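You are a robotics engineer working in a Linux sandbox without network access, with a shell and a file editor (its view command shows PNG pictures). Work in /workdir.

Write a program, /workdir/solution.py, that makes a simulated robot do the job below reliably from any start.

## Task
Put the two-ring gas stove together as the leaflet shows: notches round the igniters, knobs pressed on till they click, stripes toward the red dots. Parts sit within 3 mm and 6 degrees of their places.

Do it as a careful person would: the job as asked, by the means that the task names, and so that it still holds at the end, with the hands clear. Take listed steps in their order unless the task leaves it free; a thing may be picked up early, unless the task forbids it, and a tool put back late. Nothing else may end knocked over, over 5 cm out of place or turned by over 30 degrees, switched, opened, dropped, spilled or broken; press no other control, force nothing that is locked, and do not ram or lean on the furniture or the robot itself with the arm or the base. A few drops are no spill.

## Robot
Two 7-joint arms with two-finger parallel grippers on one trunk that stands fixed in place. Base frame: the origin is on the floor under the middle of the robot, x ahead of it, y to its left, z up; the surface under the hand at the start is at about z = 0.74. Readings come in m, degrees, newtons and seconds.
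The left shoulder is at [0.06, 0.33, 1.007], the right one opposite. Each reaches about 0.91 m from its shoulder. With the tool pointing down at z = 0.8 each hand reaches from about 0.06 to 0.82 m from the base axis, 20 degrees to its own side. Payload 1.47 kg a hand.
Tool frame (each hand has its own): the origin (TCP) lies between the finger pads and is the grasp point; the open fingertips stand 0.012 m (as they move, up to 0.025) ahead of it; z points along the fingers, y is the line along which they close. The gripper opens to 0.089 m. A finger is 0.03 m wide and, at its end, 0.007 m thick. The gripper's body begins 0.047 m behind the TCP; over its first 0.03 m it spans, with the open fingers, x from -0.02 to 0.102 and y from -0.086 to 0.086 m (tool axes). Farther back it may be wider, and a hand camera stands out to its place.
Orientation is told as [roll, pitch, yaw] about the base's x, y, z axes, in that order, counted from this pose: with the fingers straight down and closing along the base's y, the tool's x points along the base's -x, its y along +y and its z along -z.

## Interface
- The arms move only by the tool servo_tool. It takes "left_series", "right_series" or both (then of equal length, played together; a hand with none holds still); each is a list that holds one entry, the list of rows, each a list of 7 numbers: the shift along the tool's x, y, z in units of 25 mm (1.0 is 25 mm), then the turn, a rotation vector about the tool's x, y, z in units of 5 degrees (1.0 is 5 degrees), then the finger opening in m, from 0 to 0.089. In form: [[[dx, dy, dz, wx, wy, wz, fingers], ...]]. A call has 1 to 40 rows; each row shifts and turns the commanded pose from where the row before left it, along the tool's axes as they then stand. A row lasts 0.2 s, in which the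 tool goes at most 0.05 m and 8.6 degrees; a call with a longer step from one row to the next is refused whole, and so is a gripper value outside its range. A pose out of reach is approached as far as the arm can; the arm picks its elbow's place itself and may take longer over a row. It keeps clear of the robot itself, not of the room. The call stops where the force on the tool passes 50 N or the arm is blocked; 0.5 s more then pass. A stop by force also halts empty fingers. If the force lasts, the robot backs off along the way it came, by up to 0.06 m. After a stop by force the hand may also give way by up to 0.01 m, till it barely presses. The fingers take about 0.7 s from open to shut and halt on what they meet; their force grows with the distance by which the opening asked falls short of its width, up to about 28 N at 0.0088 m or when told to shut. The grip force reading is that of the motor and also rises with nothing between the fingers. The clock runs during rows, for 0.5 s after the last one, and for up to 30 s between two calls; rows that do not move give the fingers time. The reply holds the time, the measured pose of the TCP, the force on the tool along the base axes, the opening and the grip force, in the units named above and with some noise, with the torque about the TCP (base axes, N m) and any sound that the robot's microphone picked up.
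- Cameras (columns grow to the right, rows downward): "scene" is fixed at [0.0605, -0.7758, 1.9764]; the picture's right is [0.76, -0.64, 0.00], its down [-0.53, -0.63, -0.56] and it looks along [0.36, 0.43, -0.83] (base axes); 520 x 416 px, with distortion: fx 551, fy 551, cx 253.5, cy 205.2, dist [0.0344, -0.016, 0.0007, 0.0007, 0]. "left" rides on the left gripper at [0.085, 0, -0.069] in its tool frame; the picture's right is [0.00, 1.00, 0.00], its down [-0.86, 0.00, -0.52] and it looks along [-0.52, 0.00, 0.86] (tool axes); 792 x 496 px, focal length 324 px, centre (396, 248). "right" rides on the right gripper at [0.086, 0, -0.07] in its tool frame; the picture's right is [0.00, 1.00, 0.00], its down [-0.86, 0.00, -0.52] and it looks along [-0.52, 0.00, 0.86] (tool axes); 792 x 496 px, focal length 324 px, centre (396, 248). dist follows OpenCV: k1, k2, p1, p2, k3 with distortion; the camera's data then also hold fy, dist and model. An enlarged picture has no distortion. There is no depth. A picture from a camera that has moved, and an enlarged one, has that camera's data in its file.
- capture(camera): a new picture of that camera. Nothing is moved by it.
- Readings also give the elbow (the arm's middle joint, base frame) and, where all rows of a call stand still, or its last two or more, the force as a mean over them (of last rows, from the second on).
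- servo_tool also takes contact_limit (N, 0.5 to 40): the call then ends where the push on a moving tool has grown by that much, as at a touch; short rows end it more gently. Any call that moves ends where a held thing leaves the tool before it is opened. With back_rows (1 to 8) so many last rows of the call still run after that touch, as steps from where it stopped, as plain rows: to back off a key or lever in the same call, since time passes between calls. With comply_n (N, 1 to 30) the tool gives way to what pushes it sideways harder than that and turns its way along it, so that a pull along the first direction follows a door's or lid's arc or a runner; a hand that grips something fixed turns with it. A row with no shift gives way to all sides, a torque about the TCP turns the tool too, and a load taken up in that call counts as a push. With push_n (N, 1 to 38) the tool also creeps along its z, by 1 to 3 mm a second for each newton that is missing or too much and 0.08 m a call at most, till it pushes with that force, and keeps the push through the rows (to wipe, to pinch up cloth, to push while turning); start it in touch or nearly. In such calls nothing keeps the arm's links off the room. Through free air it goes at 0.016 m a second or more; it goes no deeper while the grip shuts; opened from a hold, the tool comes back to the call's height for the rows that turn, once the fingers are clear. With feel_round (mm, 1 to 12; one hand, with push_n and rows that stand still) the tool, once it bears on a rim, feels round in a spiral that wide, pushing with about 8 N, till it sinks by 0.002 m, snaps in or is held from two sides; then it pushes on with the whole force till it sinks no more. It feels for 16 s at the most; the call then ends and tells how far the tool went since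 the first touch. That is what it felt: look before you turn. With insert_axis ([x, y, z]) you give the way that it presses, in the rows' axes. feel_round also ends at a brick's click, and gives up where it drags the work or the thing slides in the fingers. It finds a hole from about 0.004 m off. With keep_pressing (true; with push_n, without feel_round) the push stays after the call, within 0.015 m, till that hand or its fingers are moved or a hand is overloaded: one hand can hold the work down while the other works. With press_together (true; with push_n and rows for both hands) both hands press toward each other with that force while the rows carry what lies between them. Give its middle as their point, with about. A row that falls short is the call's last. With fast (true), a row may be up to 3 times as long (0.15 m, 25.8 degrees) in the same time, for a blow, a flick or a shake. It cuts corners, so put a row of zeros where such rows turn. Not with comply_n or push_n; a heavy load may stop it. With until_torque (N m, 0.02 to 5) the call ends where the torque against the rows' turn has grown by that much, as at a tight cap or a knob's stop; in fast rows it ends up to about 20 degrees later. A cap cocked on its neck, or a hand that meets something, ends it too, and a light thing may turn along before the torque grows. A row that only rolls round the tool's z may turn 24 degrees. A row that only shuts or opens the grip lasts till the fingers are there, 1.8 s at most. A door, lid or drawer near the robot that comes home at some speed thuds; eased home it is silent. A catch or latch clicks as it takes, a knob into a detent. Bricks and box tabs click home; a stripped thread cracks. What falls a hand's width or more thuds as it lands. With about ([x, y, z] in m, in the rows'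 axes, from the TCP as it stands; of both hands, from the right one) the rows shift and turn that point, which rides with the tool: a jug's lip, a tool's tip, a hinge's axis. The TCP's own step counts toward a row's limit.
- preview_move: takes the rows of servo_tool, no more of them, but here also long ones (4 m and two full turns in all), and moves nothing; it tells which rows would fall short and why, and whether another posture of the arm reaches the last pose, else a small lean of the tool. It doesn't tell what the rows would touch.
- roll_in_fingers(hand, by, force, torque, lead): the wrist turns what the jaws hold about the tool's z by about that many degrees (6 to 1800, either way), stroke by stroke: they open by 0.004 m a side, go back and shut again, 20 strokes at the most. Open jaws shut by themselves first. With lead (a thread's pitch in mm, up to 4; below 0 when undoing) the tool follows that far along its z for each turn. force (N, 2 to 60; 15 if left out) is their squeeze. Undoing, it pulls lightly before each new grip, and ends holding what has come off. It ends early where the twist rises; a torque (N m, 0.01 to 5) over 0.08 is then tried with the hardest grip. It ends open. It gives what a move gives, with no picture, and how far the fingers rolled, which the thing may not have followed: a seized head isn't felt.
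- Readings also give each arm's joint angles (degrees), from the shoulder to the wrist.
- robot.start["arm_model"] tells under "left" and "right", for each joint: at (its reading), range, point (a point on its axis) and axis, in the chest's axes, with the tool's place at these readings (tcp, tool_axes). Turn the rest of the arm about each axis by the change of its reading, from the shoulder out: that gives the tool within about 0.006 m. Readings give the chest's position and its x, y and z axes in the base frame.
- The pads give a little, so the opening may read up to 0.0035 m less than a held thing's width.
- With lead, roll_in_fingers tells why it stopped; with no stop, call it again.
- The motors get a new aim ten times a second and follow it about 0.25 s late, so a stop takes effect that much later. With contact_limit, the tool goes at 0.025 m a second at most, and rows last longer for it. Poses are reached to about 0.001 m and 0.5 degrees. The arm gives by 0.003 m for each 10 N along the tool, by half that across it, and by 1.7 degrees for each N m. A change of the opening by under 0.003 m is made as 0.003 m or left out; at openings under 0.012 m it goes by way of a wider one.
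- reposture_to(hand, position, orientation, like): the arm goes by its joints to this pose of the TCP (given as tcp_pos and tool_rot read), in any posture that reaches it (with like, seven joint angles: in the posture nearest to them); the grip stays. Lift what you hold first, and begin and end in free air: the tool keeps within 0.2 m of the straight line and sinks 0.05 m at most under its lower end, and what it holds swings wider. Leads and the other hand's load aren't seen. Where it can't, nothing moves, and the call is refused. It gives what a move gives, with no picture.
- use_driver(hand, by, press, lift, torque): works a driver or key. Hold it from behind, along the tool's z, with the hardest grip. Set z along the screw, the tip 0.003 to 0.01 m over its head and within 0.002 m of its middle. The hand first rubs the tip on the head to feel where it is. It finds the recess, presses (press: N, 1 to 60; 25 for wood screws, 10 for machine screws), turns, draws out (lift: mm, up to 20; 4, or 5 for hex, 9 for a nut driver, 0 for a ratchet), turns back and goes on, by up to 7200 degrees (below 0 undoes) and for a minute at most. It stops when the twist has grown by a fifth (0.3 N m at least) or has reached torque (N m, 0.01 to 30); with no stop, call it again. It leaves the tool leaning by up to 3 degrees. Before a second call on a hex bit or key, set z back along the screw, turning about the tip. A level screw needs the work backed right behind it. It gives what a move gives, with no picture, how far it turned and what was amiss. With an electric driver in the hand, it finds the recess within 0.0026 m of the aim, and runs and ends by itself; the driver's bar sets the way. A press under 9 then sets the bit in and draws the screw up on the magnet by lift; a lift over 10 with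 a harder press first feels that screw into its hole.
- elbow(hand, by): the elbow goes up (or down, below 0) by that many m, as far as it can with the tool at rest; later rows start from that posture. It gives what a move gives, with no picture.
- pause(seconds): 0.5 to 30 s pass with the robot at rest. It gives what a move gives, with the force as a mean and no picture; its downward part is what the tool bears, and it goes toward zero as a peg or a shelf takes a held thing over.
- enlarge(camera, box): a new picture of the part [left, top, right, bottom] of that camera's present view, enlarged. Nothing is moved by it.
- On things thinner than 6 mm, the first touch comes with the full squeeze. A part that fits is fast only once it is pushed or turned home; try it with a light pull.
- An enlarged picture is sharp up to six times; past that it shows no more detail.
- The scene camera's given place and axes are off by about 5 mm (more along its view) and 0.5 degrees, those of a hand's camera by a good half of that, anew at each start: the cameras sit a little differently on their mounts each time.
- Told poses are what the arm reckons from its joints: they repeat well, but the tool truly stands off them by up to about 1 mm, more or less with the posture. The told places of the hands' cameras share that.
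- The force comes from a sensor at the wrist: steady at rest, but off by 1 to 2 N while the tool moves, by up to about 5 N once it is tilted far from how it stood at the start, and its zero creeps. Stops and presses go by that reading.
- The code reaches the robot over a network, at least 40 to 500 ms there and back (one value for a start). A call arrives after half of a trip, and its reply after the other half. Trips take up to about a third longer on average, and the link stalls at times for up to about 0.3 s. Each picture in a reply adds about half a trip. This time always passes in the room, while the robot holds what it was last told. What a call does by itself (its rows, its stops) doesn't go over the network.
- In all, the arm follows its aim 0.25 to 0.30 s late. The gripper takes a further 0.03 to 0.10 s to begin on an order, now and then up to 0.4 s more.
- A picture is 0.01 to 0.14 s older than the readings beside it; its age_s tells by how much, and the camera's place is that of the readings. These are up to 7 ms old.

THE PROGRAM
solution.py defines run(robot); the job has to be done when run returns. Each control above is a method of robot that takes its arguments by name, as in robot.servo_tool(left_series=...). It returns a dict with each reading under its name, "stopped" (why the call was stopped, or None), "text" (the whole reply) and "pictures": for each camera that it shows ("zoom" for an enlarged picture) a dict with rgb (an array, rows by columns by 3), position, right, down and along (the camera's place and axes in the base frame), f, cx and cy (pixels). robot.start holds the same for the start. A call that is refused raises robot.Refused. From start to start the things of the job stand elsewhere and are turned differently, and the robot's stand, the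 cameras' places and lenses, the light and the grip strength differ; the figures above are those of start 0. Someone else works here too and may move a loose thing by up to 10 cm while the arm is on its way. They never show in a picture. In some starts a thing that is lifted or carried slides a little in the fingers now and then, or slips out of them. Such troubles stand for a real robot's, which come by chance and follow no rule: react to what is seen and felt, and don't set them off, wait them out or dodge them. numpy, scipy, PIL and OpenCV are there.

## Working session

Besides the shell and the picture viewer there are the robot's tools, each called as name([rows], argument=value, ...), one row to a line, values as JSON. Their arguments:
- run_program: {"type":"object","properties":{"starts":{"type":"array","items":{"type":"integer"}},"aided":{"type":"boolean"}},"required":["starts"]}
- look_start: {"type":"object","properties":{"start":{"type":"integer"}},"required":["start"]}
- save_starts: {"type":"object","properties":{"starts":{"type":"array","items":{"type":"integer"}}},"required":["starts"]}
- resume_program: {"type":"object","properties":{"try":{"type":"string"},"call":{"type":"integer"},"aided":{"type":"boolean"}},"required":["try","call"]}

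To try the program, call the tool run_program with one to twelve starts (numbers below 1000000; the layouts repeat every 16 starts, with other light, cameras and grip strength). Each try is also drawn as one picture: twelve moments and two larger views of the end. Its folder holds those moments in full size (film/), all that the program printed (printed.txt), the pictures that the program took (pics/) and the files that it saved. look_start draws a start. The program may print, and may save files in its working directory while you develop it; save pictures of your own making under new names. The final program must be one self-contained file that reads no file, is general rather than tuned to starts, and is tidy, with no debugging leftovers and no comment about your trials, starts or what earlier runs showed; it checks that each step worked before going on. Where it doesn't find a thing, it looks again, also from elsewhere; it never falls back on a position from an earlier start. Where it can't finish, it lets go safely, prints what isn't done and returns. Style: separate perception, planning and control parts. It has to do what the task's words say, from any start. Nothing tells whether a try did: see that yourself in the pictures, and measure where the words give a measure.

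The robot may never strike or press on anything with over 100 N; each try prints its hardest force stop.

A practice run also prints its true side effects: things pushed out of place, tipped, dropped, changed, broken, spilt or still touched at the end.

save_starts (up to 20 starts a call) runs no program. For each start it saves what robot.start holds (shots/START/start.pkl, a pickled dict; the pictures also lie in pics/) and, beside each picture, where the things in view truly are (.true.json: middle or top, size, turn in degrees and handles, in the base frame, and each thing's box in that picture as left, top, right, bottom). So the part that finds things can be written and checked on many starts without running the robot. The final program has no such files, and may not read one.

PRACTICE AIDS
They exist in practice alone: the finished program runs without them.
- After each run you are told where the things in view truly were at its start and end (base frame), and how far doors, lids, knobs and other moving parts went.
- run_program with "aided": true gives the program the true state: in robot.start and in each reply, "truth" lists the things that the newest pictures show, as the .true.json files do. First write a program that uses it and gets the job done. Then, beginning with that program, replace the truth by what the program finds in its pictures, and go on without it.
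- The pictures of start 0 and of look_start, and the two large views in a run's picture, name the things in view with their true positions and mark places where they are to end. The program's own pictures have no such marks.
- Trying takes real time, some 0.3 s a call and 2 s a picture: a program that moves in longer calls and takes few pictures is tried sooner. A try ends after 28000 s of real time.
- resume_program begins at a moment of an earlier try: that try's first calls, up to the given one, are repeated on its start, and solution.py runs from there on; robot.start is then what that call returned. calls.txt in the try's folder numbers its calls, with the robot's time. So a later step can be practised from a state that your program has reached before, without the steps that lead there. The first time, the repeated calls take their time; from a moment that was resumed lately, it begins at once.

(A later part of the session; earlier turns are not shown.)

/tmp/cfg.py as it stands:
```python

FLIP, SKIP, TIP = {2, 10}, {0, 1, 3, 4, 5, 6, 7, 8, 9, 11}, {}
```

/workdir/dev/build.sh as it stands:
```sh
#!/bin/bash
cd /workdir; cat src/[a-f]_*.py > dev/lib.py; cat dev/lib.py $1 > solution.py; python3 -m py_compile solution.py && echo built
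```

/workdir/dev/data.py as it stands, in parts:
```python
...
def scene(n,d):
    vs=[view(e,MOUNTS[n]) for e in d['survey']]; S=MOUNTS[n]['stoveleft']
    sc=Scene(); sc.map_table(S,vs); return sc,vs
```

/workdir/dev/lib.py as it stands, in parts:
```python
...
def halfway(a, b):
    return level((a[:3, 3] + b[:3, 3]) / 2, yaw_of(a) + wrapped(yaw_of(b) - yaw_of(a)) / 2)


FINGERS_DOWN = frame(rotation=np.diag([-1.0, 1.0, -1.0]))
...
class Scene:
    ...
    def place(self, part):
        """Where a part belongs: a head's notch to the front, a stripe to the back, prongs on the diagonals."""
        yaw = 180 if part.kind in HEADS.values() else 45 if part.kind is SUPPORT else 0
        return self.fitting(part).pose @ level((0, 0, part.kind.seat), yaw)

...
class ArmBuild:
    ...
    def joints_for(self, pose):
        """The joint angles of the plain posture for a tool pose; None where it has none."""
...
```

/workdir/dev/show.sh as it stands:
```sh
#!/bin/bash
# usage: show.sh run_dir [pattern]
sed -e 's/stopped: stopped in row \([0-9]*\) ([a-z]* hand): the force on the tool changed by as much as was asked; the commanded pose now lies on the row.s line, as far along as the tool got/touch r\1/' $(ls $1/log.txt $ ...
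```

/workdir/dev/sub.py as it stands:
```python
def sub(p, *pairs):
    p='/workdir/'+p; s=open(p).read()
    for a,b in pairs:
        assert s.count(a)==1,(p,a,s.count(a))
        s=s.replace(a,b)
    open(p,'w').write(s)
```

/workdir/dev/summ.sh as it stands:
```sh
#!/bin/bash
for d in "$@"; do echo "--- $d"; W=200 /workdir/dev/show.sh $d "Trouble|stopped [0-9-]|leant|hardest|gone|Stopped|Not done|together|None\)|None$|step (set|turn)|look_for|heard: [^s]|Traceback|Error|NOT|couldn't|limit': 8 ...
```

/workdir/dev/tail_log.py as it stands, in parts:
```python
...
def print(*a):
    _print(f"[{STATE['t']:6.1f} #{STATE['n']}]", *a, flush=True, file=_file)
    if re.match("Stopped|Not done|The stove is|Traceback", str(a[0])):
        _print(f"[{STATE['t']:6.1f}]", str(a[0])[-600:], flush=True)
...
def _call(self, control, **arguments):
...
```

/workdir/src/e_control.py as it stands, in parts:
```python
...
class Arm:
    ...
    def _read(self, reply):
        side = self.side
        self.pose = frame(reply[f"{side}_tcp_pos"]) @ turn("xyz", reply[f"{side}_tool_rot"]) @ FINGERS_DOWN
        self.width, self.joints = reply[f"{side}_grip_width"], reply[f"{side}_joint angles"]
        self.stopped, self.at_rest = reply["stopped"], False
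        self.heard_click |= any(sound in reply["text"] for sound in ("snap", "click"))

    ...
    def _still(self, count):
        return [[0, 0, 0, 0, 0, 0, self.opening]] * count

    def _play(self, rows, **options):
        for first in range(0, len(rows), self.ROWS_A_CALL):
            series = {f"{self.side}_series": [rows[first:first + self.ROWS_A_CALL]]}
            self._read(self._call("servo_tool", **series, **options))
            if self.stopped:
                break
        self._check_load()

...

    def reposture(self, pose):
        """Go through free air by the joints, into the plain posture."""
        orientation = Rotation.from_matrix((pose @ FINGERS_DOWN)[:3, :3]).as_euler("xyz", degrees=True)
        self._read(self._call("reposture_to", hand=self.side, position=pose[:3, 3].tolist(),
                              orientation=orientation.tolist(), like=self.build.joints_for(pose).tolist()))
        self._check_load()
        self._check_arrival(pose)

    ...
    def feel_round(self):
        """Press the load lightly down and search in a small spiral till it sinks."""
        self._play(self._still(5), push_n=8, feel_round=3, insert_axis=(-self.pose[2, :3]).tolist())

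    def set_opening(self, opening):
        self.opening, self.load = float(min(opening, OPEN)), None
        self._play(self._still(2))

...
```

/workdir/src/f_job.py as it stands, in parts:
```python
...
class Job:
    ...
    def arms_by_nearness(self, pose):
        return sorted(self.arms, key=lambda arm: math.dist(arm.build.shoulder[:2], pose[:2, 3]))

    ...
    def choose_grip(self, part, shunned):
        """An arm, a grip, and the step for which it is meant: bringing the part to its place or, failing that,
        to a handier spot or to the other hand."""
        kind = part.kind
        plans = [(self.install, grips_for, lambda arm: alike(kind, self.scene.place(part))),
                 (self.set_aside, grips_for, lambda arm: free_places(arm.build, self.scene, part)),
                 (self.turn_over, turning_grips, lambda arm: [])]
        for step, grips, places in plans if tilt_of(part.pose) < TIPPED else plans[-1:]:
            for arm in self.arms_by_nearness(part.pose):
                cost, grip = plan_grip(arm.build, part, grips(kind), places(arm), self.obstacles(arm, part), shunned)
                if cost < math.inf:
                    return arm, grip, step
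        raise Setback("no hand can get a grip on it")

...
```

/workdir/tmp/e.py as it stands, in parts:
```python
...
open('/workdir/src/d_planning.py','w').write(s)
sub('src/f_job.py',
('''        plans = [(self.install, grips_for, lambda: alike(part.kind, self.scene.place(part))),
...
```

resume_program(try="021_start48", call=169)

```text
start 48: the program ran to its end; ended at 342 s after 2 calls; force stops 0; side effects: none; picture: runs/022_start48/film.png
truly, at the start (base frame, m): two-ring gas stove middle [0.627, -0.05, 0.778], turned -90.0 degrees; drip dish middle [0.503, 0.383, 0.755], turned -101.0 degrees; large burner head middle [0.574, 0.222, 0.757], turned -126.0 degrees; large flame ring middle [0.656, 0.22, 0.754], turned -91.0 degrees; large burner lid middle [0.734, 0.219, 0.753], turned -91.0 degrees; round pan support middle [0.749, 0.355, 0.772], turned -36.0 degrees; drip dish middle [0.511, -0.437, 0.755], turned -90.0 degrees; small burner head middle [0.586, -0.29, 0.757], turned -64.0 degrees; small flame ring middle [0.653, -0.307, 0.754], turned -90.0 degrees; small burner lid middle [0.501, -0.552, 0.744], turned 20.0 degrees; round pan support middle [0.721, -0.435, 0.772], turned 146.0 degrees; stove knob middle [0.446, 0.131, 0.753], turned -57.0 degrees; stove knob middle [0.439, -0.086, 0.753], turned 93.0 degrees; grey drying board middle [0.606, -0.385, 0.744], turned -90.0 degrees; grey drying board middle [0.611, 0.299, 0.744], turned -91.0 degrees
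truly, at the end (base frame, m): two-ring gas stove middle [0.627, -0.05, 0.778], turned -90.0 degrees; drip dish middle [0.503, 0.383, 0.755], turned -101.0 degrees; large burner head middle [0.645, 0.042, 0.808], turned -89.0 degrees; large flame ring middle [0.656, 0.22, 0.754], turned -91.0 degrees; large burner lid middle [0.734, 0.219, 0.753], turned -91.0 degrees; round pan support middle [0.749, 0.355, 0.772], turned -36.0 degrees; drip dish middle [0.511, -0.437, 0.755], turned -90.0 degrees; small burner head middle [0.586, -0.29, 0.757], turned -64.0 degrees; small flame ring middle [0.653, -0.307, 0.754], turned -90.0 degrees; small burner lid middle [0.501, -0.552, 0.744], turned 20.0 degrees; round pan support middle [0.721, -0.435, 0.772], turned 146.0 degrees; stove knob middle [0.446, 0.131, 0.753], turned -57.0 degrees; stove knob middle [0.439, -0.086, 0.753], turned 93.0 degrees; stove leaflet middle [0.915, -0.022, 0.873], turned -95.0 degrees; grey drying board middle [0.611, 0.299, 0.744], turned -91.0 degrees; grey drying board middle [0.606, -0.385, 0.744], turned -90.0 degrees
time: 338.2
left_tcp_pos: [0.33, 0.3601, 1.0601]
left_tool_rot: [-0.2, 15.0, 179.8]
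left_ft_force: [-0.1, 0.3, 0.2]
left_mean force: [0.06, 0.32, 0.27]
left_moment: [-0.05, 0.01, -0.01]
left_grip_width: 0.0683
left_grasp_force: 0.0
left_joint angles: [-7.5, -55.2, -0.2, 147.9, 1.7, 72.5, -8.2]
left_elbow: [-0.149, 0.303, 1.2167]
right_tcp_pos: [0.6452, 0.0411, 0.8209]
right_tool_rot: [-0.1, 1.7, 130.3]
right_ft_force: [-1.3, 1.6, 7.7]
right_mean force: [0.75, -0.18, 6.54]
right_moment: [0.15, 0.01, 0.05]
right_grip_width: 0.057
right_grasp_force: 27.6
right_joint angles: [33.9, 55.2, -1.8, 58.1, -0.2, 66.5, 82.6]
right_elbow: [0.2861, -0.1809, 1.131]
right joints allow a turn about the tool's z of: [100.0, -270.0]
the right tool went since the first touch: [0.0011, -0.0013, -0.0044]
chest position: [-0.0002, 0.0001, 1.0071]
chest axes: [[1.0, 0.0, 0.0002], [0.0, 1.0, 0.0], [-0.0002, 0.0, 1.0]]
{'stopped': None, 'right_tcp_pos': [0.6452, 0.0412, 0.8209], 'right_tool_rot': [0.0, 1.7, 130.3], 'right_ft_force': [0.2, 0.0, 0.1], 'right_mean force': [0.4, 0.03, 0.25], 'right_moment': [0.0, 0.02, -0.02], 'right_grip_width': 0.0683, 'right_grasp_force': 0.0, 'right_joint angles': [33.9, 55.2, -1.9, 58.1, -0.1, 66.5, 82.6], 'right_elbow': [0.2849, -0.18, 1.1309], "right joints allow a turn about the tool's z of": [100.0, -270.0]}
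time: 342.1
left_tcp_pos: [0.3301, 0.36, 1.06]
left_tool_rot: [-0.2, 15.0, 179.8]
left_ft_force: [-0.3, 0.5, 0.5]
left_moment: [-0.07, -0.01, -0.02]
left_grip_width: 0.0683
left_grasp_force: 0.1
left_joint angles: [-7.5, -55.2, -0.2, 147.9, 1.7, 72.5, -8.2]
left_elbow: [-0.149, 0.303, 1.2167]
right_tcp_pos: [0.6438, 0.0397, 0.8852]
right_tool_rot: [0.4, 1.7, 131.3]
right_ft_force: [0.1, 0.0, -0.1]
right_moment: [0.0, 0.01, -0.02]
right_grip_width: 0.0683
right_grasp_force: 0.1
right_joint angles: [33.8, 52.7, -1.9, 51.9, -0.3, 75.7, 81.4]
right_elbow: [0.281, -0.1841, 1.143]
right joints allow a turn about the tool's z of: [100.0, -270.0]
chest position: [0.0, 0.0001, 1.0071]
chest axes: [[1.0, 0.0, 0.0], [0.0, 1.0, 0.0], [0.0, 0.0, 1.0]]
```

```bash
cd /workdir && cat > solution.py <<'EOF'
def run(robot):
    s = robot.start
    w = s["right_grip_width"] + 0.012
    def p(r): print(r["time"], r["right_tcp_pos"], r["right_tool_rot"], r["right_joint angles"], r["right_ft_force"], r["stopped"])
    p(robot.servo_tool(right_series=[[[0,0,0,0,0,0,w]]*2]))
    print(robot.preview_move(right_series=[[[0,0,-0.56,0,0,0,w]]*5 + [[0,0,0,0,0,0,w]]])["text"])
    p(robot.servo_tool(right_series=[[[0,0,-0.56,0,0,0,w]]*1 + [[0,0,0,0,0,0,w]]]))
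    p(robot.pause(seconds=1))
    p(robot.servo_tool(right_series=[[[0,0,-0.56,0,0,0,w]]*4 + [[0,0,0,0,0,0,w]]]))
    p(robot.pause(seconds=1))
    p(robot.pause(seconds=2))
    p(robot.servo_tool(right_series=[[[0,0,-0.56,0,0,0,w]]*2 + [[0,0,0,0,0,0,w]]]))
    p(robot.pause(seconds=2))
EOF
```

```text
(no output)
```

resume_program(try="021_start48", call=169)

```text
start 48: the program ran to its end; ended at 353 s after 9 calls; force stops 0; side effects: none; picture: runs/023_start48/film.png
truly, at the start (base frame, m): two-ring gas stove middle [0.627, -0.05, 0.778], turned -90.0 degrees; drip dish middle [0.503, 0.383, 0.755], turned -101.0 degrees; large burner head middle [0.574, 0.222, 0.757], turned -126.0 degrees; large flame ring middle [0.656, 0.22, 0.754], turned -91.0 degrees; large burner lid middle [0.734, 0.219, 0.753], turned -91.0 degrees; round pan support middle [0.749, 0.355, 0.772], turned -36.0 degrees; drip dish middle [0.511, -0.437, 0.755], turned -90.0 degrees; small burner head middle [0.586, -0.29, 0.757], turned -64.0 degrees; small flame ring middle [0.653, -0.307, 0.754], turned -90.0 degrees; small burner lid middle [0.501, -0.552, 0.744], turned 20.0 degrees; round pan support middle [0.721, -0.435, 0.772], turned 146.0 degrees; stove knob middle [0.446, 0.131, 0.753], turned -57.0 degrees; stove knob middle [0.439, -0.086, 0.753], turned 93.0 degrees; grey drying board middle [0.606, -0.385, 0.744], turned -90.0 degrees; grey drying board middle [0.611, 0.299, 0.744], turned -91.0 degrees
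truly, at the end (base frame, m): two-ring gas stove middle [0.627, -0.05, 0.778], turned -90.0 degrees; drip dish middle [0.503, 0.383, 0.755], turned -101.0 degrees; large burner head middle [0.645, 0.042, 0.808], turned -89.0 degrees; large flame ring middle [0.656, 0.22, 0.754], turned -91.0 degrees; large burner lid middle [0.734, 0.219, 0.753], turned -91.0 degrees; round pan support middle [0.749, 0.355, 0.772], turned -36.0 degrees; drip dish middle [0.511, -0.437, 0.755], turned -90.0 degrees; small burner head middle [0.586, -0.29, 0.757], turned -64.0 degrees; small flame ring middle [0.653, -0.307, 0.754], turned -90.0 degrees; small burner lid middle [0.501, -0.552, 0.744], turned 20.0 degrees; round pan support middle [0.721, -0.435, 0.772], turned 146.0 degrees; stove knob middle [0.446, 0.131, 0.753], turned -57.0 degrees; stove knob middle [0.439, -0.086, 0.753], turned 93.0 degrees; stove leaflet middle [0.915, -0.022, 0.873], turned -95.0 degrees; grey drying board middle [0.611, 0.299, 0.744], turned -91.0 degrees
340.1 [0.6452, 0.0412, 0.8209] [0.0, 1.7, 130.3] [33.9, 55.2, -1.9, 58.1, -0.1, 66.5, 82.6] [0.2, 0.0, 0.1] None
every row is in reach
341.5 [0.645, 0.0379, 0.8287] [0.5, 1.7, 131.3] [33.6, 54.8, -1.8, 57.3, -0.3, 68.1, 81.4] [0.1, 0.0, 0.2] None
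343.2 [0.645, 0.038, 0.8288] [0.5, 1.7, 131.3] [33.7, 54.8, -1.8, 57.3, -0.3, 68.1, 81.4] [0.1, 0.1, 0.2] None
344.9 [0.6445, 0.0393, 0.8849] [0.5, 1.7, 131.3] [33.8, 52.9, -1.9, 51.5, -0.3, 75.8, 81.4] [0.1, 0.0, 0.1] None
346.6 [0.6445, 0.0392, 0.8846] [0.5, 1.7, 131.3] [33.8, 52.9, -1.9, 51.5, -0.3, 75.8, 81.4] [0.0, -0.2, 0.1] None
349.3 [0.6445, 0.0393, 0.8846] [0.5, 1.7, 131.3] [33.8, 52.9, -1.9, 51.5, -0.3, 75.8, 81.4] [0.0, -0.1, 0.0] None
350.7 [0.6437, 0.0401, 0.9131] [0.5, 1.7, 131.3] [33.8, 52.9, -1.9, 46.9, -0.3, 80.4, 81.4] [0.0, 0.1, 0.1] None
353.4 [0.6436, 0.0401, 0.9128] [0.5, 1.7, 131.3] [33.8, 52.9, -1.9, 46.9, -0.3, 80.5, 81.4] [-0.2, 0.2, 0.3] None
```

```bash
cd /workdir && cat > solution.py <<'EOF'
def run(robot):
    s = robot.start
    w = s["right_grip_width"] + 0.012
    def p(r): print(r["time"], r["right_tcp_pos"], r["right_tool_rot"], r["right_joint angles"], r["right_ft_force"], r["right_grip_width"], r["stopped"])
    p(s)
    r = robot.pause(seconds=0.5); p(r)
    r = robot.reposture_to(hand="right", position=r["right_tcp_pos"], orientation=r["right_tool_rot"], like=r["right_joint angles"]); p(r)
    print(r["text"][:300])
    p(robot.servo_tool(right_series=[[[0,0,0,0,0,0,w]]*2]))
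    p(robot.servo_tool(right_series=[[[0,0,-0.56,0,0,0,w]]*1 + [[0,0,0,0,0,0,w]]]))
    p(robot.servo_tool(right_series=[[[0,0,-0.56,0,0,0,w]]*4 + [[0,0,0,0,0,0,w]]]))
EOF
grep -h "FEEL" runs/0*/log.txt runs/0*/printed.txt 2>/dev/null | cut -c1-200 | head -60
```

```text
[ 611.3 #409]    FEEL the right tool went since the first touch: [-0.0015, 0.0004, -0.002] / stopped in row 5 (right hand): it sank and bears again, or is held from two sides; the commanded pose is no
[1039.9 #684]    FEEL the right tool went since the first touch: [-0.0002, -0.0015, -0.0052] / stopped in row 5 (right hand): it sank and bears again, or is held from two sides; the commanded pose is 
[ 338.2 #169]    FEEL the right tool went since the first touch: [0.0011, -0.0013, -0.0044] | tool x [ 0.62 -0.78]
[ 431.4 #211]    FEEL the left tool went since the first touch: [-0.0012, -0.0003, -0.001] / stopped in row 5 (left hand): it sank and bears again, or is held from two sides; the commanded pose is now
```

resume_program(try="021_start48", call=169)

```text
start 48: the program ran to its end; ended at 345 s after 5 calls; force stops 0; side effects: none; picture: runs/024_start48/film.png
truly, at the start (base frame, m): two-ring gas stove middle [0.627, -0.05, 0.778], turned -90.0 degrees; drip dish middle [0.503, 0.383, 0.755], turned -101.0 degrees; large burner head middle [0.574, 0.222, 0.757], turned -126.0 degrees; large flame ring middle [0.656, 0.22, 0.754], turned -91.0 degrees; large burner lid middle [0.734, 0.219, 0.753], turned -91.0 degrees; round pan support middle [0.749, 0.355, 0.772], turned -36.0 degrees; drip dish middle [0.511, -0.437, 0.755], turned -90.0 degrees; small burner head middle [0.586, -0.29, 0.757], turned -64.0 degrees; small flame ring middle [0.653,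 -0.307, 0.754], turned -90.0 degrees; small burner lid middle [0.501, -0.552, 0.744], turned 20.0 degrees; round pan support middle [0.721, -0.435, 0.772], turned 146.0 degrees; stove knob middle [0.446, 0.131, 0.753], turned -57.0 degrees; stove knob middle [0.439, -0.086, 0.753], turned 93.0 degrees; grey drying board middle [0.606, -0.385, 0.744], turned -90.0 degrees; grey drying board middle [0.611, 0.299, 0.744], turned -91.0 degrees
truly, at the end (base frame, m): two-ring gas stove middle [0.627, -0.05, 0.778], turned -90.0 degrees; drip dish middle [0.503, 0.383, 0.755], turned -101.0 degrees; large burner head middle [0.645, 0.042, 0.808], turned -89.0 degrees; large flame ring middle [0.656, 0.22, 0.754], turned -91.0 degrees; large burner lid middle [0.734, 0.219, 0.753], turned -91.0 degrees; round pan support middle [0.749, 0.355, 0.772], turned -36.0 degrees; drip dish middle [0.511, -0.437, 0.755], turned -90.0 degrees; small burner head middle [0.586, -0.29, 0.757], turned -64.0 degrees; small flame ring middle [0.653, -0.307, 0.754], turned -90.0 degrees; small burner lid middle [0.501, -0.552, 0.744], turned 20.0 degrees; round pan support middle [0.721, -0.435, 0.772], turned 146.0 degrees; stove knob middle [0.446, 0.131, 0.753], turned -57.0 degrees; stove knob middle [0.439, -0.086, 0.753], turned 93.0 degrees; stove leaflet middle [0.915, -0.022, 0.873], turned -95.0 degrees; grey drying board middle [0.611, 0.299, 0.744], turned -91.0 degrees
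338.2 [0.6452, 0.0411, 0.8209] [-0.1, 1.7, 130.3] [33.9, 55.2, -1.8, 58.1, -0.2, 66.5, 82.6] [-1.3, 1.6, 7.7] 0.057 None
339.6 [0.6452, 0.0411, 0.8209] [0.0, 1.7, 130.3] [33.9, 55.2, -1.8, 58.0, -0.2, 66.5, 82.6] [0.2, 2.7, 6.6] 0.057 None
340.6 [0.6452, 0.0412, 0.8209] [0.0, 1.7, 130.3] [33.9, 55.2, -1.9, 58.1, -0.1, 66.5, 82.6] [1.2, 0.0, 0.8] 0.057 None
time: 340.6
left_tcp_pos: [0.3301, 0.36, 1.06]
left_tool_rot: [-0.2, 15.0, 179.8]
left_ft_force: [-0.2, 0.4, 0.5]
left_moment: [-0.06, 0.0, -0.02]
left_grip_width: 0.0683
left_grasp_force: 0.0
left_joint angles: [-7.5, -55.2, -0.2, 147.9, 1.7, 72.5, -8.2]
left_elbow: [-0.149, 0.303, 1.2167]
right_tc
341.9 [0.6452, 0.0412, 0.8209] [0.0, 1.7, 130.3] [33.9, 55.2, -1.9, 58.0, -0.1, 66.5, 82.6] [0.4, 0.0, 0.1] 0.0683 None
343.1 [0.6451, 0.0419, 0.8351] [-0.1, 1.7, 130.3] [34.0, 54.5, -1.9, 57.0, -0.1, 68.3, 82.6] [0.1, 0.0, 0.1] 0.0683 None
344.8 [0.6442, 0.0425, 0.8908] [0.0, 1.7, 130.2] [34.0, 52.6, -2.0, 51.2, -0.1, 76.0, 82.6] [0.2, -0.3, -0.4] 0.0683 None
```

```bash
cd /workdir && cat dev/sub.py && python3 - <<'EOF'
import sys; sys.path.insert(0,'dev')
from sub import sub
sub('src/e_control.py',
('''    def reposture(self, pose):
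        """Go through free air by the joints, into the plain posture."""
        orientation = Rotation.from_matrix((pose @ FINGERS_DOWN)[:3, :3]).as_euler("xyz", degrees=True)
        self._read(self._call("reposture_to", hand=self.side, position=pose[:3, 3].tolist(),
                              orientation=orientation.tolist(), like=self.build.joints_for(pose).tolist()))
''','''    def reposture(self, pose, like=None):
        """Go through free air by the joints, into the posture like the one given, or else the plain one."""
        orientation = Rotation.from_matrix((pose @ FINGERS_DOWN)[:3, :3]).as_euler("xyz", degrees=True)
        self._read(self._call("reposture_to", hand=self.side, position=pose[:3, 3].tolist(),
                              orientation=orientation.tolist(), like=like or self.build.joints_for(pose).tolist()))
'''),
('''        """Press the load lightly down and search in a small spiral till it sinks."""
        self._play(self._still(5), push_n=8, feel_round=3, insert_axis=(-self.pose[2, :3]).tolist())
''','''        """Press the load lightly down and search in a small spiral till it sinks.
        A search that runs its full time leaves the arm aiming off its pose, so the aim is set anew."""
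        self._play(self._still(5), push_n=8, feel_round=3, insert_axis=(-self.pose[2, :3]).tolist())
        if not self.stopped:
            self.reposture(self.pose, list(self.joints))
'''))
sub('src/f_job.py',
('''            for arm in self.arms_by_nearness(part.pose):
                cost, grip = plan_grip''','''            for arm in self.arms_by_nearness(halfway(part.pose, self.scene.place(part))):
                cost, grip = plan_grip'''))
EOF
tail -3 runs/021_start48/log.txt; dev/build.sh dev/tail_log.py
```

```text
def sub(p, *pairs):
    p='/workdir/'+p; s=open(p).read()
    for a,b in pairs:
        assert s.count(a)==1,(p,a,s.count(a))
        s=s.replace(a,b)
    open(p,'w').write(s)
[ 654.8 #320] The knob of the large burner is in place.
[ 657.9 #321] The stove is together.
[ 657.9 #321] cpu 114.899048466
built
```

run_program(starts=[57,58,59,60], aided=true)

```text
start 57: the program ran to its end; ended at 611 s after 401 calls; force stops 0; side effects: none; picture: runs/025_start57/film.png
truly, at the start (base frame, m): two-ring gas stove middle [0.526, 0.0, 0.778], turned -90.0 degrees; drip dish middle [0.394, 0.487, 0.754], turned 165.0 degrees; large burner head middle [0.476, 0.271, 0.757], turned -126.0 degrees; large flame ring middle [0.558, 0.27, 0.754], turned -91.0 degrees; large burner lid middle [0.339, 0.165, 0.744], turned -15.0 degrees; round pan support middle [0.625, 0.452, 0.771], turned 93.0 degrees; drip dish middle [0.407, -0.428, 0.755], turned 140.0 degrees; small burner head middle [0.46, -0.263, 0.757], turned -59.0 degrees; small flame ring middle [0.548, -0.245, 0.754], turned 102.0 degrees; small burner lid middle [0.315, -0.174, 0.744], turned 157.0 degrees; round pan support middle [0.664, -0.406, 0.771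], turned 177.0 degrees; stove knob middle [0.346, 0.008, 0.753], turned 90.0 degrees; stove knob middle [0.339, -0.284, 0.762], turned 85.0 degrees; grey drying board middle [0.49, -0.343, 0.744], turned -94.0 degrees; grey drying board middle [0.512, 0.349, 0.744], turned -91.0 degrees
truly, at the end (base frame, m): two-ring gas stove middle [0.527, 0.0, 0.778], turned -90.0 degrees; drip dish middle [0.546, 0.092, 0.802], turned 121.0 degrees; large burner head middle [0.546, 0.093, 0.808], turned -90.0 degrees; large flame ring middle [0.546, 0.093, 0.817], turned -105.0 degrees; large burner lid middle [0.547, 0.093, 0.823], turned -15.0 degrees; round pan support middle [0.546, 0.093, 0.819], turned 0.0 degrees; drip dish middle [0.545, -0.092, 0.802], turned 168.0 degrees; small burner head middle [0.545, -0.092, 0.808], turned -91.0 degrees; small burner lid middle [0.546, -0.091, 0.823], turned 142.0 degrees; round pan support middle [0.546, -0.091, 0.819], turned -90.0 degrees; stove knob middle [0.423, 0.093, 0.812], turned -90.0 degrees; stove knob middle [0.423, -0.093, 0.812], turned -89.0 degrees; grey drying board middle [0.49, -0.343, 0.744], turned -94.0 degrees; grey drying board middle [0.512, 0.349, 0.744], turned -91.0 degrees
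[ 611.2] The stove is together.

start 58: the program ran to its end; ended at 691 s after 426 calls; force stops 0; side effects: none; picture: runs/025_start58/film.png
truly, at the start (base frame, m): two-ring gas stove middle [0.526, 0.05, 0.778], turned -90.0 degrees; drip dish middle [0.372, 0.474, 0.755], turned -178.0 degrees; large burner head middle [0.471, 0.307, 0.757], turned -125.0 degrees; large flame ring middle [0.557, 0.32, 0.754], turned 13.0 degrees; large burner lid middle [0.707, 0.434, 0.744], turned 74.0 degrees; round pan support middle [0.568, 0.526, 0.77], turned -29.0 degrees; drip dish middle [0.443, -0.386, 0.755], turned -80.0 degrees; small burner head middle [0.492, -0.219, 0.757], turned -55.0 degrees; small flame ring middle [0.566, -0.255, 0.754], turned -104.0 degrees; small burner lid middle [0.652, -0.219, 0.753], turned -90.0 degrees; round pan support middle [0.622, -0.386, 0.772], turned 12.0 degrees; stove knob middle [0.337, 0.089, 0.753], turned 138.0 degrees; stove knob middle [0.393, -0.261, 0.762], turned -90.0 degrees; grey drying board middle [0.527, -0.297, 0.744], turned -90.0 degrees
truly, at the end (base frame, m): two-ring gas stove middle [0.526, 0.05, 0.778], turned -90.0 degrees; drip dish middle [0.545, 0.143, 0.802], turned 139.0 degrees; large burner head middle [0.546, 0.143, 0.808], turned -91.0 degrees; large burner lid middle [0.546, 0.143, 0.823], turned 75.0 degrees; round pan support middle [0.545, 0.143, 0.819], turned -180.0 degrees; drip dish middle [0.546, -0.042, 0.802], turned -35.0 degrees; small burner head middle [0.546, -0.043, 0.808], turned -90.0 degrees; small burner lid middle [0.546, -0.042, 0.823], turned -90.0 degrees; round pan support middle [0.546, -0.042, 0.819], turned 90.0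 degrees; stove knob middle [0.423, 0.143, 0.812], turned -90.0 degrees; stove knob middle [0.423, -0.043, 0.812], turned -90.0 degrees; grey drying board middle [0.506, 0.385, 0.744], turned -90.0 degrees; grey drying board middle [0.527, -0.297, 0.744], turned -90.0 degrees
[ 690.9] The stove is together.

start 59: the program ran to its end; ended at 671 s after 431 calls; force stops 0; side effects: none; picture: runs/025_start59/film.png
truly, at the start (base frame, m): two-ring gas stove middle [0.577, -0.05, 0.778], turned -90.0 degrees; drip dish middle [0.439, 0.377, 0.755], turned -1.0 degrees; large burner head middle [0.511, 0.218, 0.757], turned 68.0 degrees; large flame ring middle [0.603, 0.207, 0.754], turned -90.0 degrees; large burner lid middle [0.681, 0.207, 0.753], turned -90.0 degrees; round pan support middle [0.683, 0.351, 0.772], turned -157.0 degrees; drip dish middle [0.472, -0.535, 0.752], turned -174.0 degrees; small burner head middle [0.521, -0.307, 0.757], turned -55.0 degrees; small flame ring middle [0.603, -0.307, 0.754], turned -90.0 degrees; small burner lid middle [0.705, -0.314, 0.753], turned 86.0 degrees; round pan support middle [0.66, -0.484, 0.772], turned -56.0 degrees; stove knob middle [0.392, -0.068, 0.753], turned 145.0 degrees; stove knob middle [0.415, -0.396, 0.762], turned -113.0 degrees; grey drying board middle [0.556, -0.385, 0.744], turned -90.0 degrees; grey drying board middle [0.556, 0.285, 0.744], turned -90.0 degrees
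truly, at the end (base frame, m): two-ring gas stove middle [0.577, -0.05, 0.778], turned -90.0 degrees; drip dish middle [0.596, 0.042, 0.802], turned -31.0 degrees; large burner head middle [0.596, 0.043, 0.808], turned -90.0 degrees; large flame ring middle [0.596, 0.043, 0.817], turned -75.0 degrees; large burner lid middle [0.596, 0.042, 0.823], turned -46.0 degrees; round pan support middle [0.596, 0.042, 0.819], turned 180.0 degrees; drip dish middle [0.596, -0.143, 0.802], turned -128.0 degrees; small burner head middle [0.595, -0.143, 0.808], turned -90.0 degrees; small flame ring middle [0.596, -0.142, 0.817], turned -75.0 degrees; small burner lid middle [0.596, -0.142, 0.823], turned 162.0 degrees; round pan support middle [0.596, -0.143, 0.819], turned 0.0 degrees; stove knob middle [0.473, 0.043, 0.812], turned -90.0 degrees; stove knob middle [0.473, -0.143, 0.812], turned -90.0 degrees; grey drying board middle [0.556, -0.385, 0.744], turned -90.0 degrees; grey drying board middle [0.556, 0.285, 0.744], turned -90.0 degrees
[ 671.0] The stove is together.

start 60: the program ran to its end; ended at 783 s after 464 calls; force stops 0; side effects: none; picture: runs/025_start60/film.png
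truly, at the start (base frame, m): two-ring gas stove middle [0.626, 0.05, 0.778], turned -90.0 degrees; drip dish middle [0.481, 0.49, 0.755], turned 11.0 degrees; large burner head middle [0.555, 0.316, 0.757], turned -125.0 degrees; large flame ring middle [0.637, 0.316, 0.754], turned -90.0 degrees; large burner lid middle [0.725, 0.317, 0.753], turned -156.0 degrees; round pan support middle [0.672, 0.517, 0.772], turned 64.0 degrees; drip dish middle [0.484, -0.397, 0.755], turned 76.0 degrees; small burner head middle [0.559, -0.225, 0.757], turned -18.0 degrees; small flame ring middle [0.648, -0.189, 0.754], turned -34.0 degrees; small burner lid middle [0.836, -0.301, 0.744], turned -50.0 degrees; round pan support middle [0.664, -0.368, 0.772], turned -77.0 degrees; stove knob middle [0.416, 0.309, 0.759], turned 126.0 degrees; stove knob middle [0.449, -0.219, 0.762], turned -24.0 degrees; grey drying board middle [0.614, -0.286, 0.744], turned -89.0 degrees
truly, at the end (base frame, m): two-ring gas stove middle [0.626, 0.05, 0.778], turned -90.0 degrees; drip dish middle [0.645, 0.143, 0.802], turned -35.0 degrees; large burner head middle [0.646, 0.143, 0.808], turned -90.0 degrees; large burner lid middle [0.646, 0.142, 0.823], turned 173.0 degrees; round pan support middle [0.645, 0.143, 0.819], turned 0.0 degrees; drip dish middle [0.645, -0.042, 0.802], turned 106.0 degrees; small burner head middle [0.646, -0.043, 0.808], turned -90.0 degrees; small burner lid middle [0.647, -0.042, 0.823], turned -20.0 degrees; round pan support middle [0.645, -0.042, 0.819], turned 0.0 degrees; stove knob middle [0.523, 0.143, 0.812], turned -90.0 degrees; stove knob middle [0.523, -0.043, 0.812], turned -90.0 degrees; grey drying board middle [0.59, 0.394, 0.744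], turned -90.0 degrees; grey drying board middle [0.614, -0.286, 0.744], turned -89.0 degrees
[ 782.8] The stove is together.
```

```bash
cd /workdir; dev/summ.sh runs/025_*; tail -qn1 runs/025_*/log.txt
```

```text
--- runs/025_start57
[ 261.6 #167]    ~ right servo_tool {'push_n': 8, 'feel_round': 3, 'insert_axis': [-0.010471784116245794, 0.008726057016895678, 0.999907094517466]} | row 5 (right hand): it sank and bears again, or is
[ 611.2 #401] The stove is together.
-1.1 -1.1 -0.7 6.7 -0.6 -0.4 0.3 0.1 0.7 0.5 1.5 1.8 
--- runs/025_start58
[ 557.1 #358] Trouble with the knob of the small burner: the fingers closed to 0.0 mm instead of 11.0.
[ 577.4 #370]    look_for 3 views (0.18,) ['w1.14 q1.05 (0.4068 -0.3123 0.7498 yaw 11.9 tilt 0.4) err[-0.21 -0.41  0.79  0.44 -0.13]', 'w0.07 q0.66 (0.5103 -0.0950 0.8311 yaw 30.8 tilt 139.5) err[111.
[ 620.8 #379]    look_for 3 views (0.09,) ['w1.94 q1.42 (0.4066 -0.3122 0.7501 yaw 12.7 tilt 1.0) err[-0.23 -0.39  1.07  1.    0.72]']
[ 659.2 #400]    ~ right servo_tool {'push_n': 8, 'feel_round': 3, 'insert_axis': [-0.003490651415223733, 0.0034906301489807763, 0.9999878153526974]} | row 5 (right hand): it sank and bears again, or 
[ 690.9 #426] The stove is together.
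-1.1 -0.9 -0.8 -0.1 -0.4 0.0 0.5 0.5 0.2 0.2 1.6 10.6 
--- runs/025_start59
[ 451.5 #302]    refresh: gone knob of the small burner (0.4159 -0.3969 0.7483 yaw -21.1 tilt 1.2) -> (0.4195 -0.3960 0.7423 yaw 69.4 tilt 7.6)
[ 486.8 #328]    refresh: gone knob of the small burner (0.4195 -0.3960 0.7423 yaw 69.4 tilt 7.6) -> (0.4161 -0.3999 0.7468 yaw -24.1 tilt 0.5)
[ 519.5 #347]    ~ right servo_tool {'push_n': 8, 'feel_round': 3, 'insert_axis': [0.03838780908751995, 0.005232104488404859, 0.9992492187618074]} | row 5 (right hand): it sank and bears again, or is 
[ 543.1 #363] Trouble with the knob of the small burner: the fingers closed to 0.0 mm instead of 11.0.
[ 562.8 #375]    look_for 3 views (0.18,) ['w1.03 q1.00 (0.5116 -0.3807 0.7490 yaw -33.2 tilt 1.8) err[ 0.42 -0.11 -0.05  1.82  1.82]']
[ 601.9 #384]    look_for 3 views (0.09,) ['w1.89 q1.42 (0.5113 -0.3814 0.7488 yaw -34.9 tilt 0.7) err[ 0.28 -0.27 -0.21  0.66  0.1 ]']
[ 638.8 #405]    ~ right servo_tool {'push_n': 8, 'feel_round': 3, 'insert_axis': [0.003490651415223732, 0.012216926405097306, 0.999919277772916]} | row 5 (right hand): it sank and bears again, or is 
[ 671.0 #431] The stove is together.
-1.2 -0.5 0.1 -0.7 -0.1 -0.2 0.9 0.2 0.2 0.9 10.0 9.9 
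--- runs/025_start60
[ 206.0 #127] Trouble with the large burner head: the fingers closed to 0.0 mm instead of 57.6.
[ 222.6 #139]    look_for 3 views (0.18,) ['w1.49 q1.12 (0.4998 0.3283 0.7488 yaw 143.9 tilt 0.8) err[-0.09  0.29  0.31  0.78 -0.13]', 'w0.16 q0.95 (0.6321 0.1505 0.8114 yaw -64.2 tilt 178.5) err[ 132
[ 249.6 #148]    look_for 3 views (0.09,) ['w2.09 q1.38 (0.4999 0.3284 0.7493 yaw 143.7 tilt 0.3) err[-0.11  0.35  0.83  0.35 -0.28]']
[ 268.1 #156] Trouble with the large burner head: it slipped out of the fingers.
[ 284.8 #168]    look_for 3 views (0.18,) ['w1.52 q1.14 (0.5008 0.3283 0.7489 yaw 144.0 tilt 1.0) err[-0.15  0.2   0.35  1.01 -0.01]', 'w0.11 q0.88 (0.6137 0.1559 0.8245 yaw -7.4 tilt 176.4) err[ 112.
[ 309.1 #177]    look_for 3 views (0.09,) ['w2.05 q1.37 (0.5009 0.3283 0.7493 yaw 144.4 tilt 0.5) err[-0.09  0.24  0.77  0.53  0.35]']
[ 707.3 #412]    ~ left servo_tool {'push_n': 8, 'feel_round': 3, 'insert_axis': [0.3123349185122325, 0.006632002167482142, 0.9499489013758623]} | row 5 (left hand): it sank and bears again, or is hel
[ 782.8 #464] The stove is together.
-1.0 -1.1 -0.6 -0.8 -0.2 -0.6 0.7 -0.4 1.4 -0.2 11.4 1.1 
[ 611.2 #401] cpu 92.908639063
[ 690.9 #426] cpu 119.791945391
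[ 671.0 #431] cpu 126.307012056
[ 782.8 #464] cpu 144.577619369
```

View /workdir/runs/025_start60/film.png

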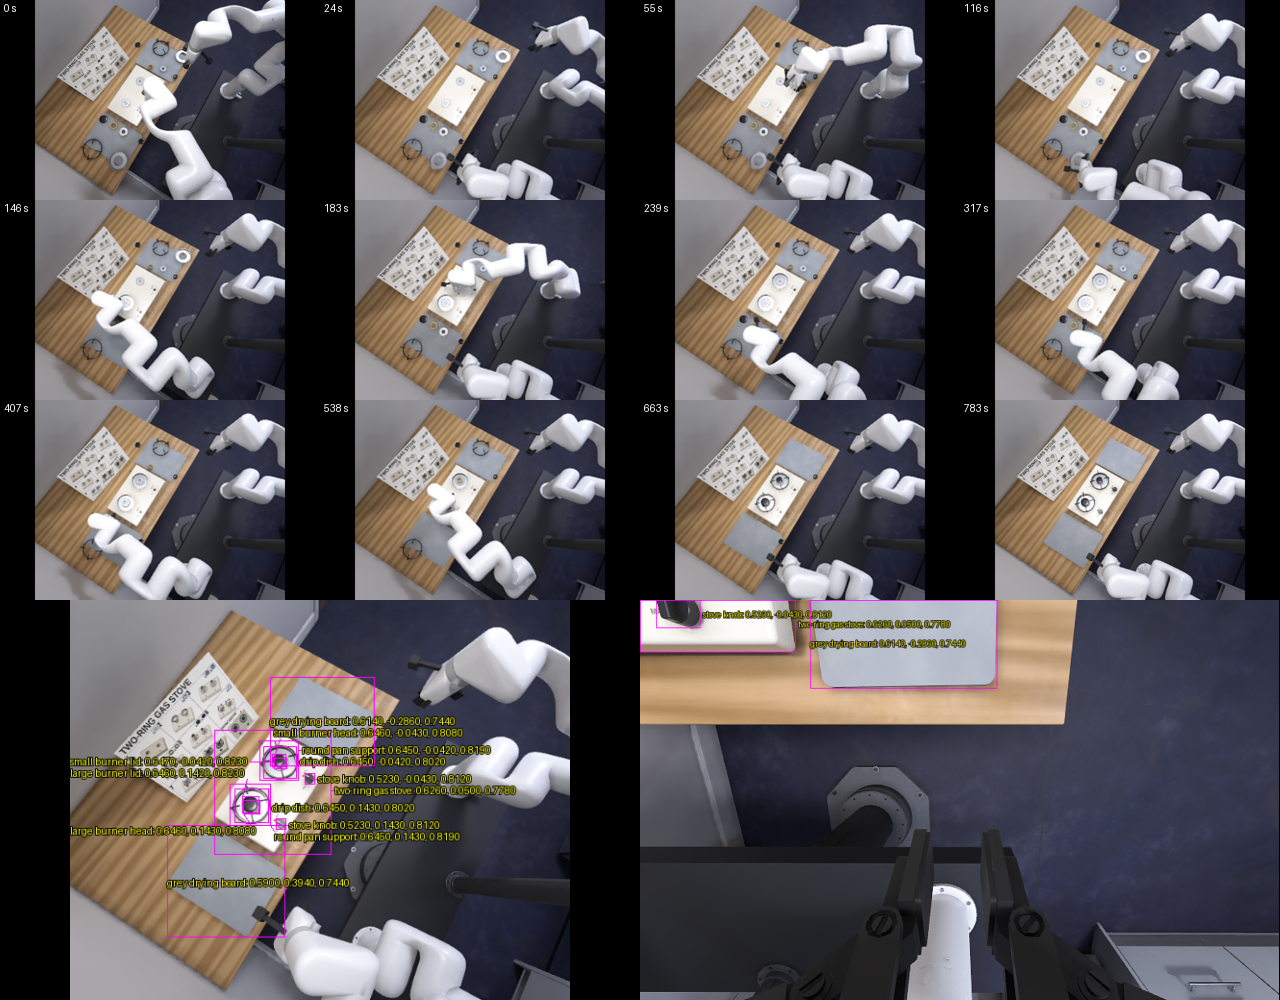

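```bash
cd /workdir && echo 'DROPS_EACH, DROP_CHANCE, PHOTOS = 1, 0.35, False' > /tmp/cfg.py && dev/build.sh "dev/tail_log.py dev/tail_drop.py /tmp/cfg.py"
```

```text
built
```

run_program(starts=[61,62,63,64], aided=true)

```text
start 61: the program ran to its end; ended at 1079 s after 597 calls; force stops 0; side effects: none; picture: runs/026_start61/film.png
truly, at the start (base frame, m): two-ring gas stove middle [0.627, 0.0, 0.778], turned -90.0 degrees; drip dish middle [0.513, 0.448, 0.755], turned 20.0 degrees; large burner head middle [0.553, 0.275, 0.757], turned -127.0 degrees; large flame ring middle [0.632, 0.301, 0.754], turned 96.0 degrees; large burner lid middle [0.853, 0.364, 0.744], turned 109.0 degrees; round pan support middle [0.713, 0.485, 0.769], turned 158.0 degrees; drip dish middle [0.516, -0.457, 0.755], turned 32.0 degrees; small burner head middle [0.599, -0.27, 0.757], turned 106.0 degrees; small flame ring middle [0.664, -0.274, 0.754], turned -92.0 degrees; small burner lid middle [0.741, -0.277, 0.753], turned -92.0 degrees; round pan support middle [0.78, -0.445, 0.769], turned -74.0 degrees; stove knob middle [0.444, 0.147, 0.753], turned -159.0 degrees; stove knob middle [0.638, -0.426, 0.762], turned -71.0 degrees; grey drying board middle [0.59, 0.352, 0.744], turned -92.0 degrees; grey drying board middle [0.613, -0.35, 0.744], turned -92.0 degrees
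truly, at the end (base frame, m): two-ring gas stove middle [0.627, 0.0, 0.778], turned -90.0 degrees; drip dish middle [0.645, 0.093, 0.802], turned -20.0 degrees; large burner head middle [0.646, 0.093, 0.808], turned -90.0 degrees; large burner lid middle [0.647, 0.092, 0.823], turned 79.0 degrees; round pan support middle [0.646, 0.094, 0.819], turned 90.0 degrees; drip dish middle [0.645, -0.093, 0.802], turned 96.0 degrees; small burner head middle [0.645, -0.093, 0.808], turned -90.0 degrees; small burner lid middle [0.646, -0.093, 0.823], turned -76.0 degrees; round pan support middle [0.644, -0.093, 0.819], turned 0.0 degrees; stove knob middle [0.523, 0.093, 0.812], turned -90.0 degrees; stove knob middle [0.523, -0.093, 0.812], turned -90.0 degrees; grey drying board middle [0.59, 0.352, 0.744], turned -92.0 degrees; grey drying board middle [0.613, -0.35, 0.744], turned -92.0 degrees
[1078.8] The stove is together.

start 62: the program ran to its end; ended at 2635 s after 1088 calls; force stops 0; side effects: none; picture: runs/026_start62/film.png
truly, at the start (base frame, m): two-ring gas stove middle [0.576, 0.05, 0.778], turned -90.0 degrees; drip dish middle [0.488, 0.481, 0.755], turned 9.0 degrees; large burner head middle [0.529, 0.313, 0.757], turned -124.0 degrees; large flame ring middle [0.611, 0.315, 0.754], turned -89.0 degrees; large burner lid middle [0.689, 0.316, 0.753], turned -89.0 degrees; round pan support middle [0.672, 0.507, 0.771], turned -66.0 degrees; drip dish middle [0.42, -0.413, 0.754], turned -90.0 degrees; small burner head middle [0.521, -0.207, 0.757], turned -55.0 degrees; small flame ring middle [0.6, -0.179, 0.754], turned 66.0 degrees; small burner lid middle [0.681, -0.207, 0.753], turned -90.0 degrees;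 round pan support middle [0.7, -0.361, 0.771], turned 136.0 degrees; stove knob middle [0.401, 0.365, 0.762], turned 174.0 degrees; stove knob middle [0.55, -0.465, 0.753], turned 48.0 degrees; grey drying board middle [0.556, -0.285, 0.744], turned -90.0 degrees
truly, at the end (base frame, m): two-ring gas stove middle [0.576, 0.05, 0.778], turned -90.0 degrees; drip dish middle [0.596, 0.143, 0.802], turned -45.0 degrees; large burner head middle [0.596, 0.143, 0.808], turned -90.0 degrees; large burner lid middle [0.595, 0.143, 0.823], turned -119.0 degrees; round pan support middle [0.595, 0.143, 0.819], turned 90.0 degrees; drip dish middle [0.595, -0.042, 0.802], turned -43.0 degrees; small burner head middle [0.596, -0.043, 0.808], turned -90.0 degrees; small burner lid middle [0.597, -0.042, 0.823], turned -60.0 degrees; round pan support middle [0.595, -0.042, 0.819], turned 180.0 degrees; stove knob middle [0.457, 0.26, 0.757], turned 172.0 degrees; stove knob middle [0.473, 0.143, 0.812], turned -89.0 degrees; grey drying board middle [0.562, 0.392, 0.744], turned -89.0 degrees; grey drying board middle [0.556, -0.285, 0.744], turned -90.0 degrees
[2601.6] Stopped: the knob of the small burner couldn't be put in place.
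[2634.5] Not done: knob of the small burner.

start 63: the program ran to its end; ended at 1252 s after 613 calls; force stops 0; side effects: none; picture: runs/026_start63/film.png
truly, at the start (base frame, m): two-ring gas stove middle [0.676, 0.1, 0.778], turned -90.0 degrees; drip dish middle [0.557, 0.493, 0.755], turned -93.0 degrees; large burner head middle [0.61, 0.36, 0.757], turned -128.0 degrees; large flame ring middle [0.692, 0.356, 0.754], turned -93.0 degrees; large burner lid middle [0.686, 0.575, 0.75], turned 61.0 degrees; round pan support middle [0.821, 0.499, 0.77], turned -161.0 degrees; drip dish middle [0.501, -0.332, 0.755], turned 43.0 degrees; small burner head middle [0.619, -0.169, 0.757], turned -56.0 degrees; small flame ring middle [0.708, -0.194, 0.754], turned 48.0 degrees; small burner lid middle [0.801, -0.185, 0.753], turned 173.0 degrees; round pan support middle [0.753, -0.386, 0.77], turned 5.0 degrees; stove knob middle [0.468, 0.476, 0.753], turned -66.0 degrees; stove knob middle [0.495, -0.152, 0.762], turned -111.0 degrees; grey drying board middle [0.653, -0.248, 0.744], turned -91.0 degrees
truly, at the end (base frame, m): two-ring gas stove middle [0.676, 0.1, 0.778], turned -90.0 degrees; drip dish middle [0.695, 0.193, 0.802], turned -124.0 degrees; large burner head middle [0.696, 0.193, 0.808], turned -90.0 degrees; large flame ring middle [0.696, 0.193, 0.817], turned -168.0 degrees; large burner lid middle [0.697, 0.193, 0.823], turned 1.0 degrees; round pan support middle [0.821, 0.499, 0.77], turned -161.0 degrees; drip dish middle [0.696, 0.007, 0.802], turned 140.0 degrees; small burner head middle [0.696, 0.007, 0.808], turned -90.0 degrees; small flame ring middle [0.696, 0.008, 0.817], turned 62.0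 degrees; small burner lid middle [0.77, -0.118, 0.751], turned -171.0 degrees; round pan support middle [0.753, -0.386, 0.77], turned 5.0 degrees; stove knob middle [0.468, 0.476, 0.753], turned -66.0 degrees; stove knob middle [0.495, -0.152, 0.762], turned -111.0 degrees
[1234.2] Stopped: the small burner lid couldn't be put in place.
[1252.3] Not done: small burner lid, pan support of the large burner, pan support of the small burner, knob of the large burner, knob of the small burner.

start 64: the program ran to its end; ended at 1187 s after 612 calls; force stops 0; side effects: none; picture: runs/026_start64/film.png
truly, at the start (base frame, m): two-ring gas stove middle [0.627, -0.05, 0.778], turned -90.0 degrees; drip dish middle [0.503, 0.383, 0.755], turned -101.0 degrees; large burner head middle [0.574, 0.222, 0.757], turned -126.0 degrees; large flame ring middle [0.656, 0.22, 0.754], turned -91.0 degrees; large burner lid middle [0.734, 0.219, 0.753], turned -91.0 degrees; round pan support middle [0.749, 0.355, 0.772], turned -36.0 degrees; drip dish middle [0.511, -0.437, 0.755], turned -90.0 degrees; small burner head middle [0.586, -0.29, 0.757], turned -64.0 degrees; small flame ring middle [0.653, -0.307, 0.754], turned -90.0 degrees; small burner lid middle [0.501, -0.552, 0.744], turned 20.0 degrees; round pan support middle [0.721, -0.435, 0.772], turned 146.0 degrees; stove knob middle [0.446, 0.131, 0.753], turned -57.0 degrees; stove knob middle [0.439, -0.086, 0.753], turned 93.0 degrees; grey drying board middle [0.611, 0.299, 0.744], turned -91.0 degrees; grey drying board middle [0.606, -0.385, 0.744], turned -90.0 degrees
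truly, at the end (base frame, m): two-ring gas stove middle [0.627, -0.05, 0.778], turned -90.0 degrees; drip dish middle [0.646, 0.043, 0.802], turned -133.0 degrees; large burner head middle [0.645, 0.042, 0.808], turned -89.0 degrees; large flame ring middle [0.646, 0.042, 0.817], turned -105.0 degrees; large burner lid middle [0.646, 0.042, 0.823], turned -91.0 degrees; round pan support middle [0.646, 0.043, 0.819], turned -90.0 degrees; drip dish middle [0.646, -0.143, 0.802], turned -59.0 degrees; small burner head middle [0.644, -0.143, 0.808], turned -90.0 degrees; small flame ring middle [0.644, -0.143, 0.817], turned 31.0 degrees; small burner lid middle [0.644, -0.143, 0.823], turned 95.0 degrees; round pan support middle [0.646, -0.143, 0.819], turned -180.0 degrees; stove knob middle [0.523, 0.043, 0.812], turned -90.0 degrees; stove knob middle [0.523, -0.143, 0.812], turned -90.0 degrees; grey drying board middle [0.606, -0.385, 0.744], turned -90.0 degrees; grey drying board middle [0.611, 0.299, 0.744], turned -91.0 degrees
[1186.8] The stove is together.
```

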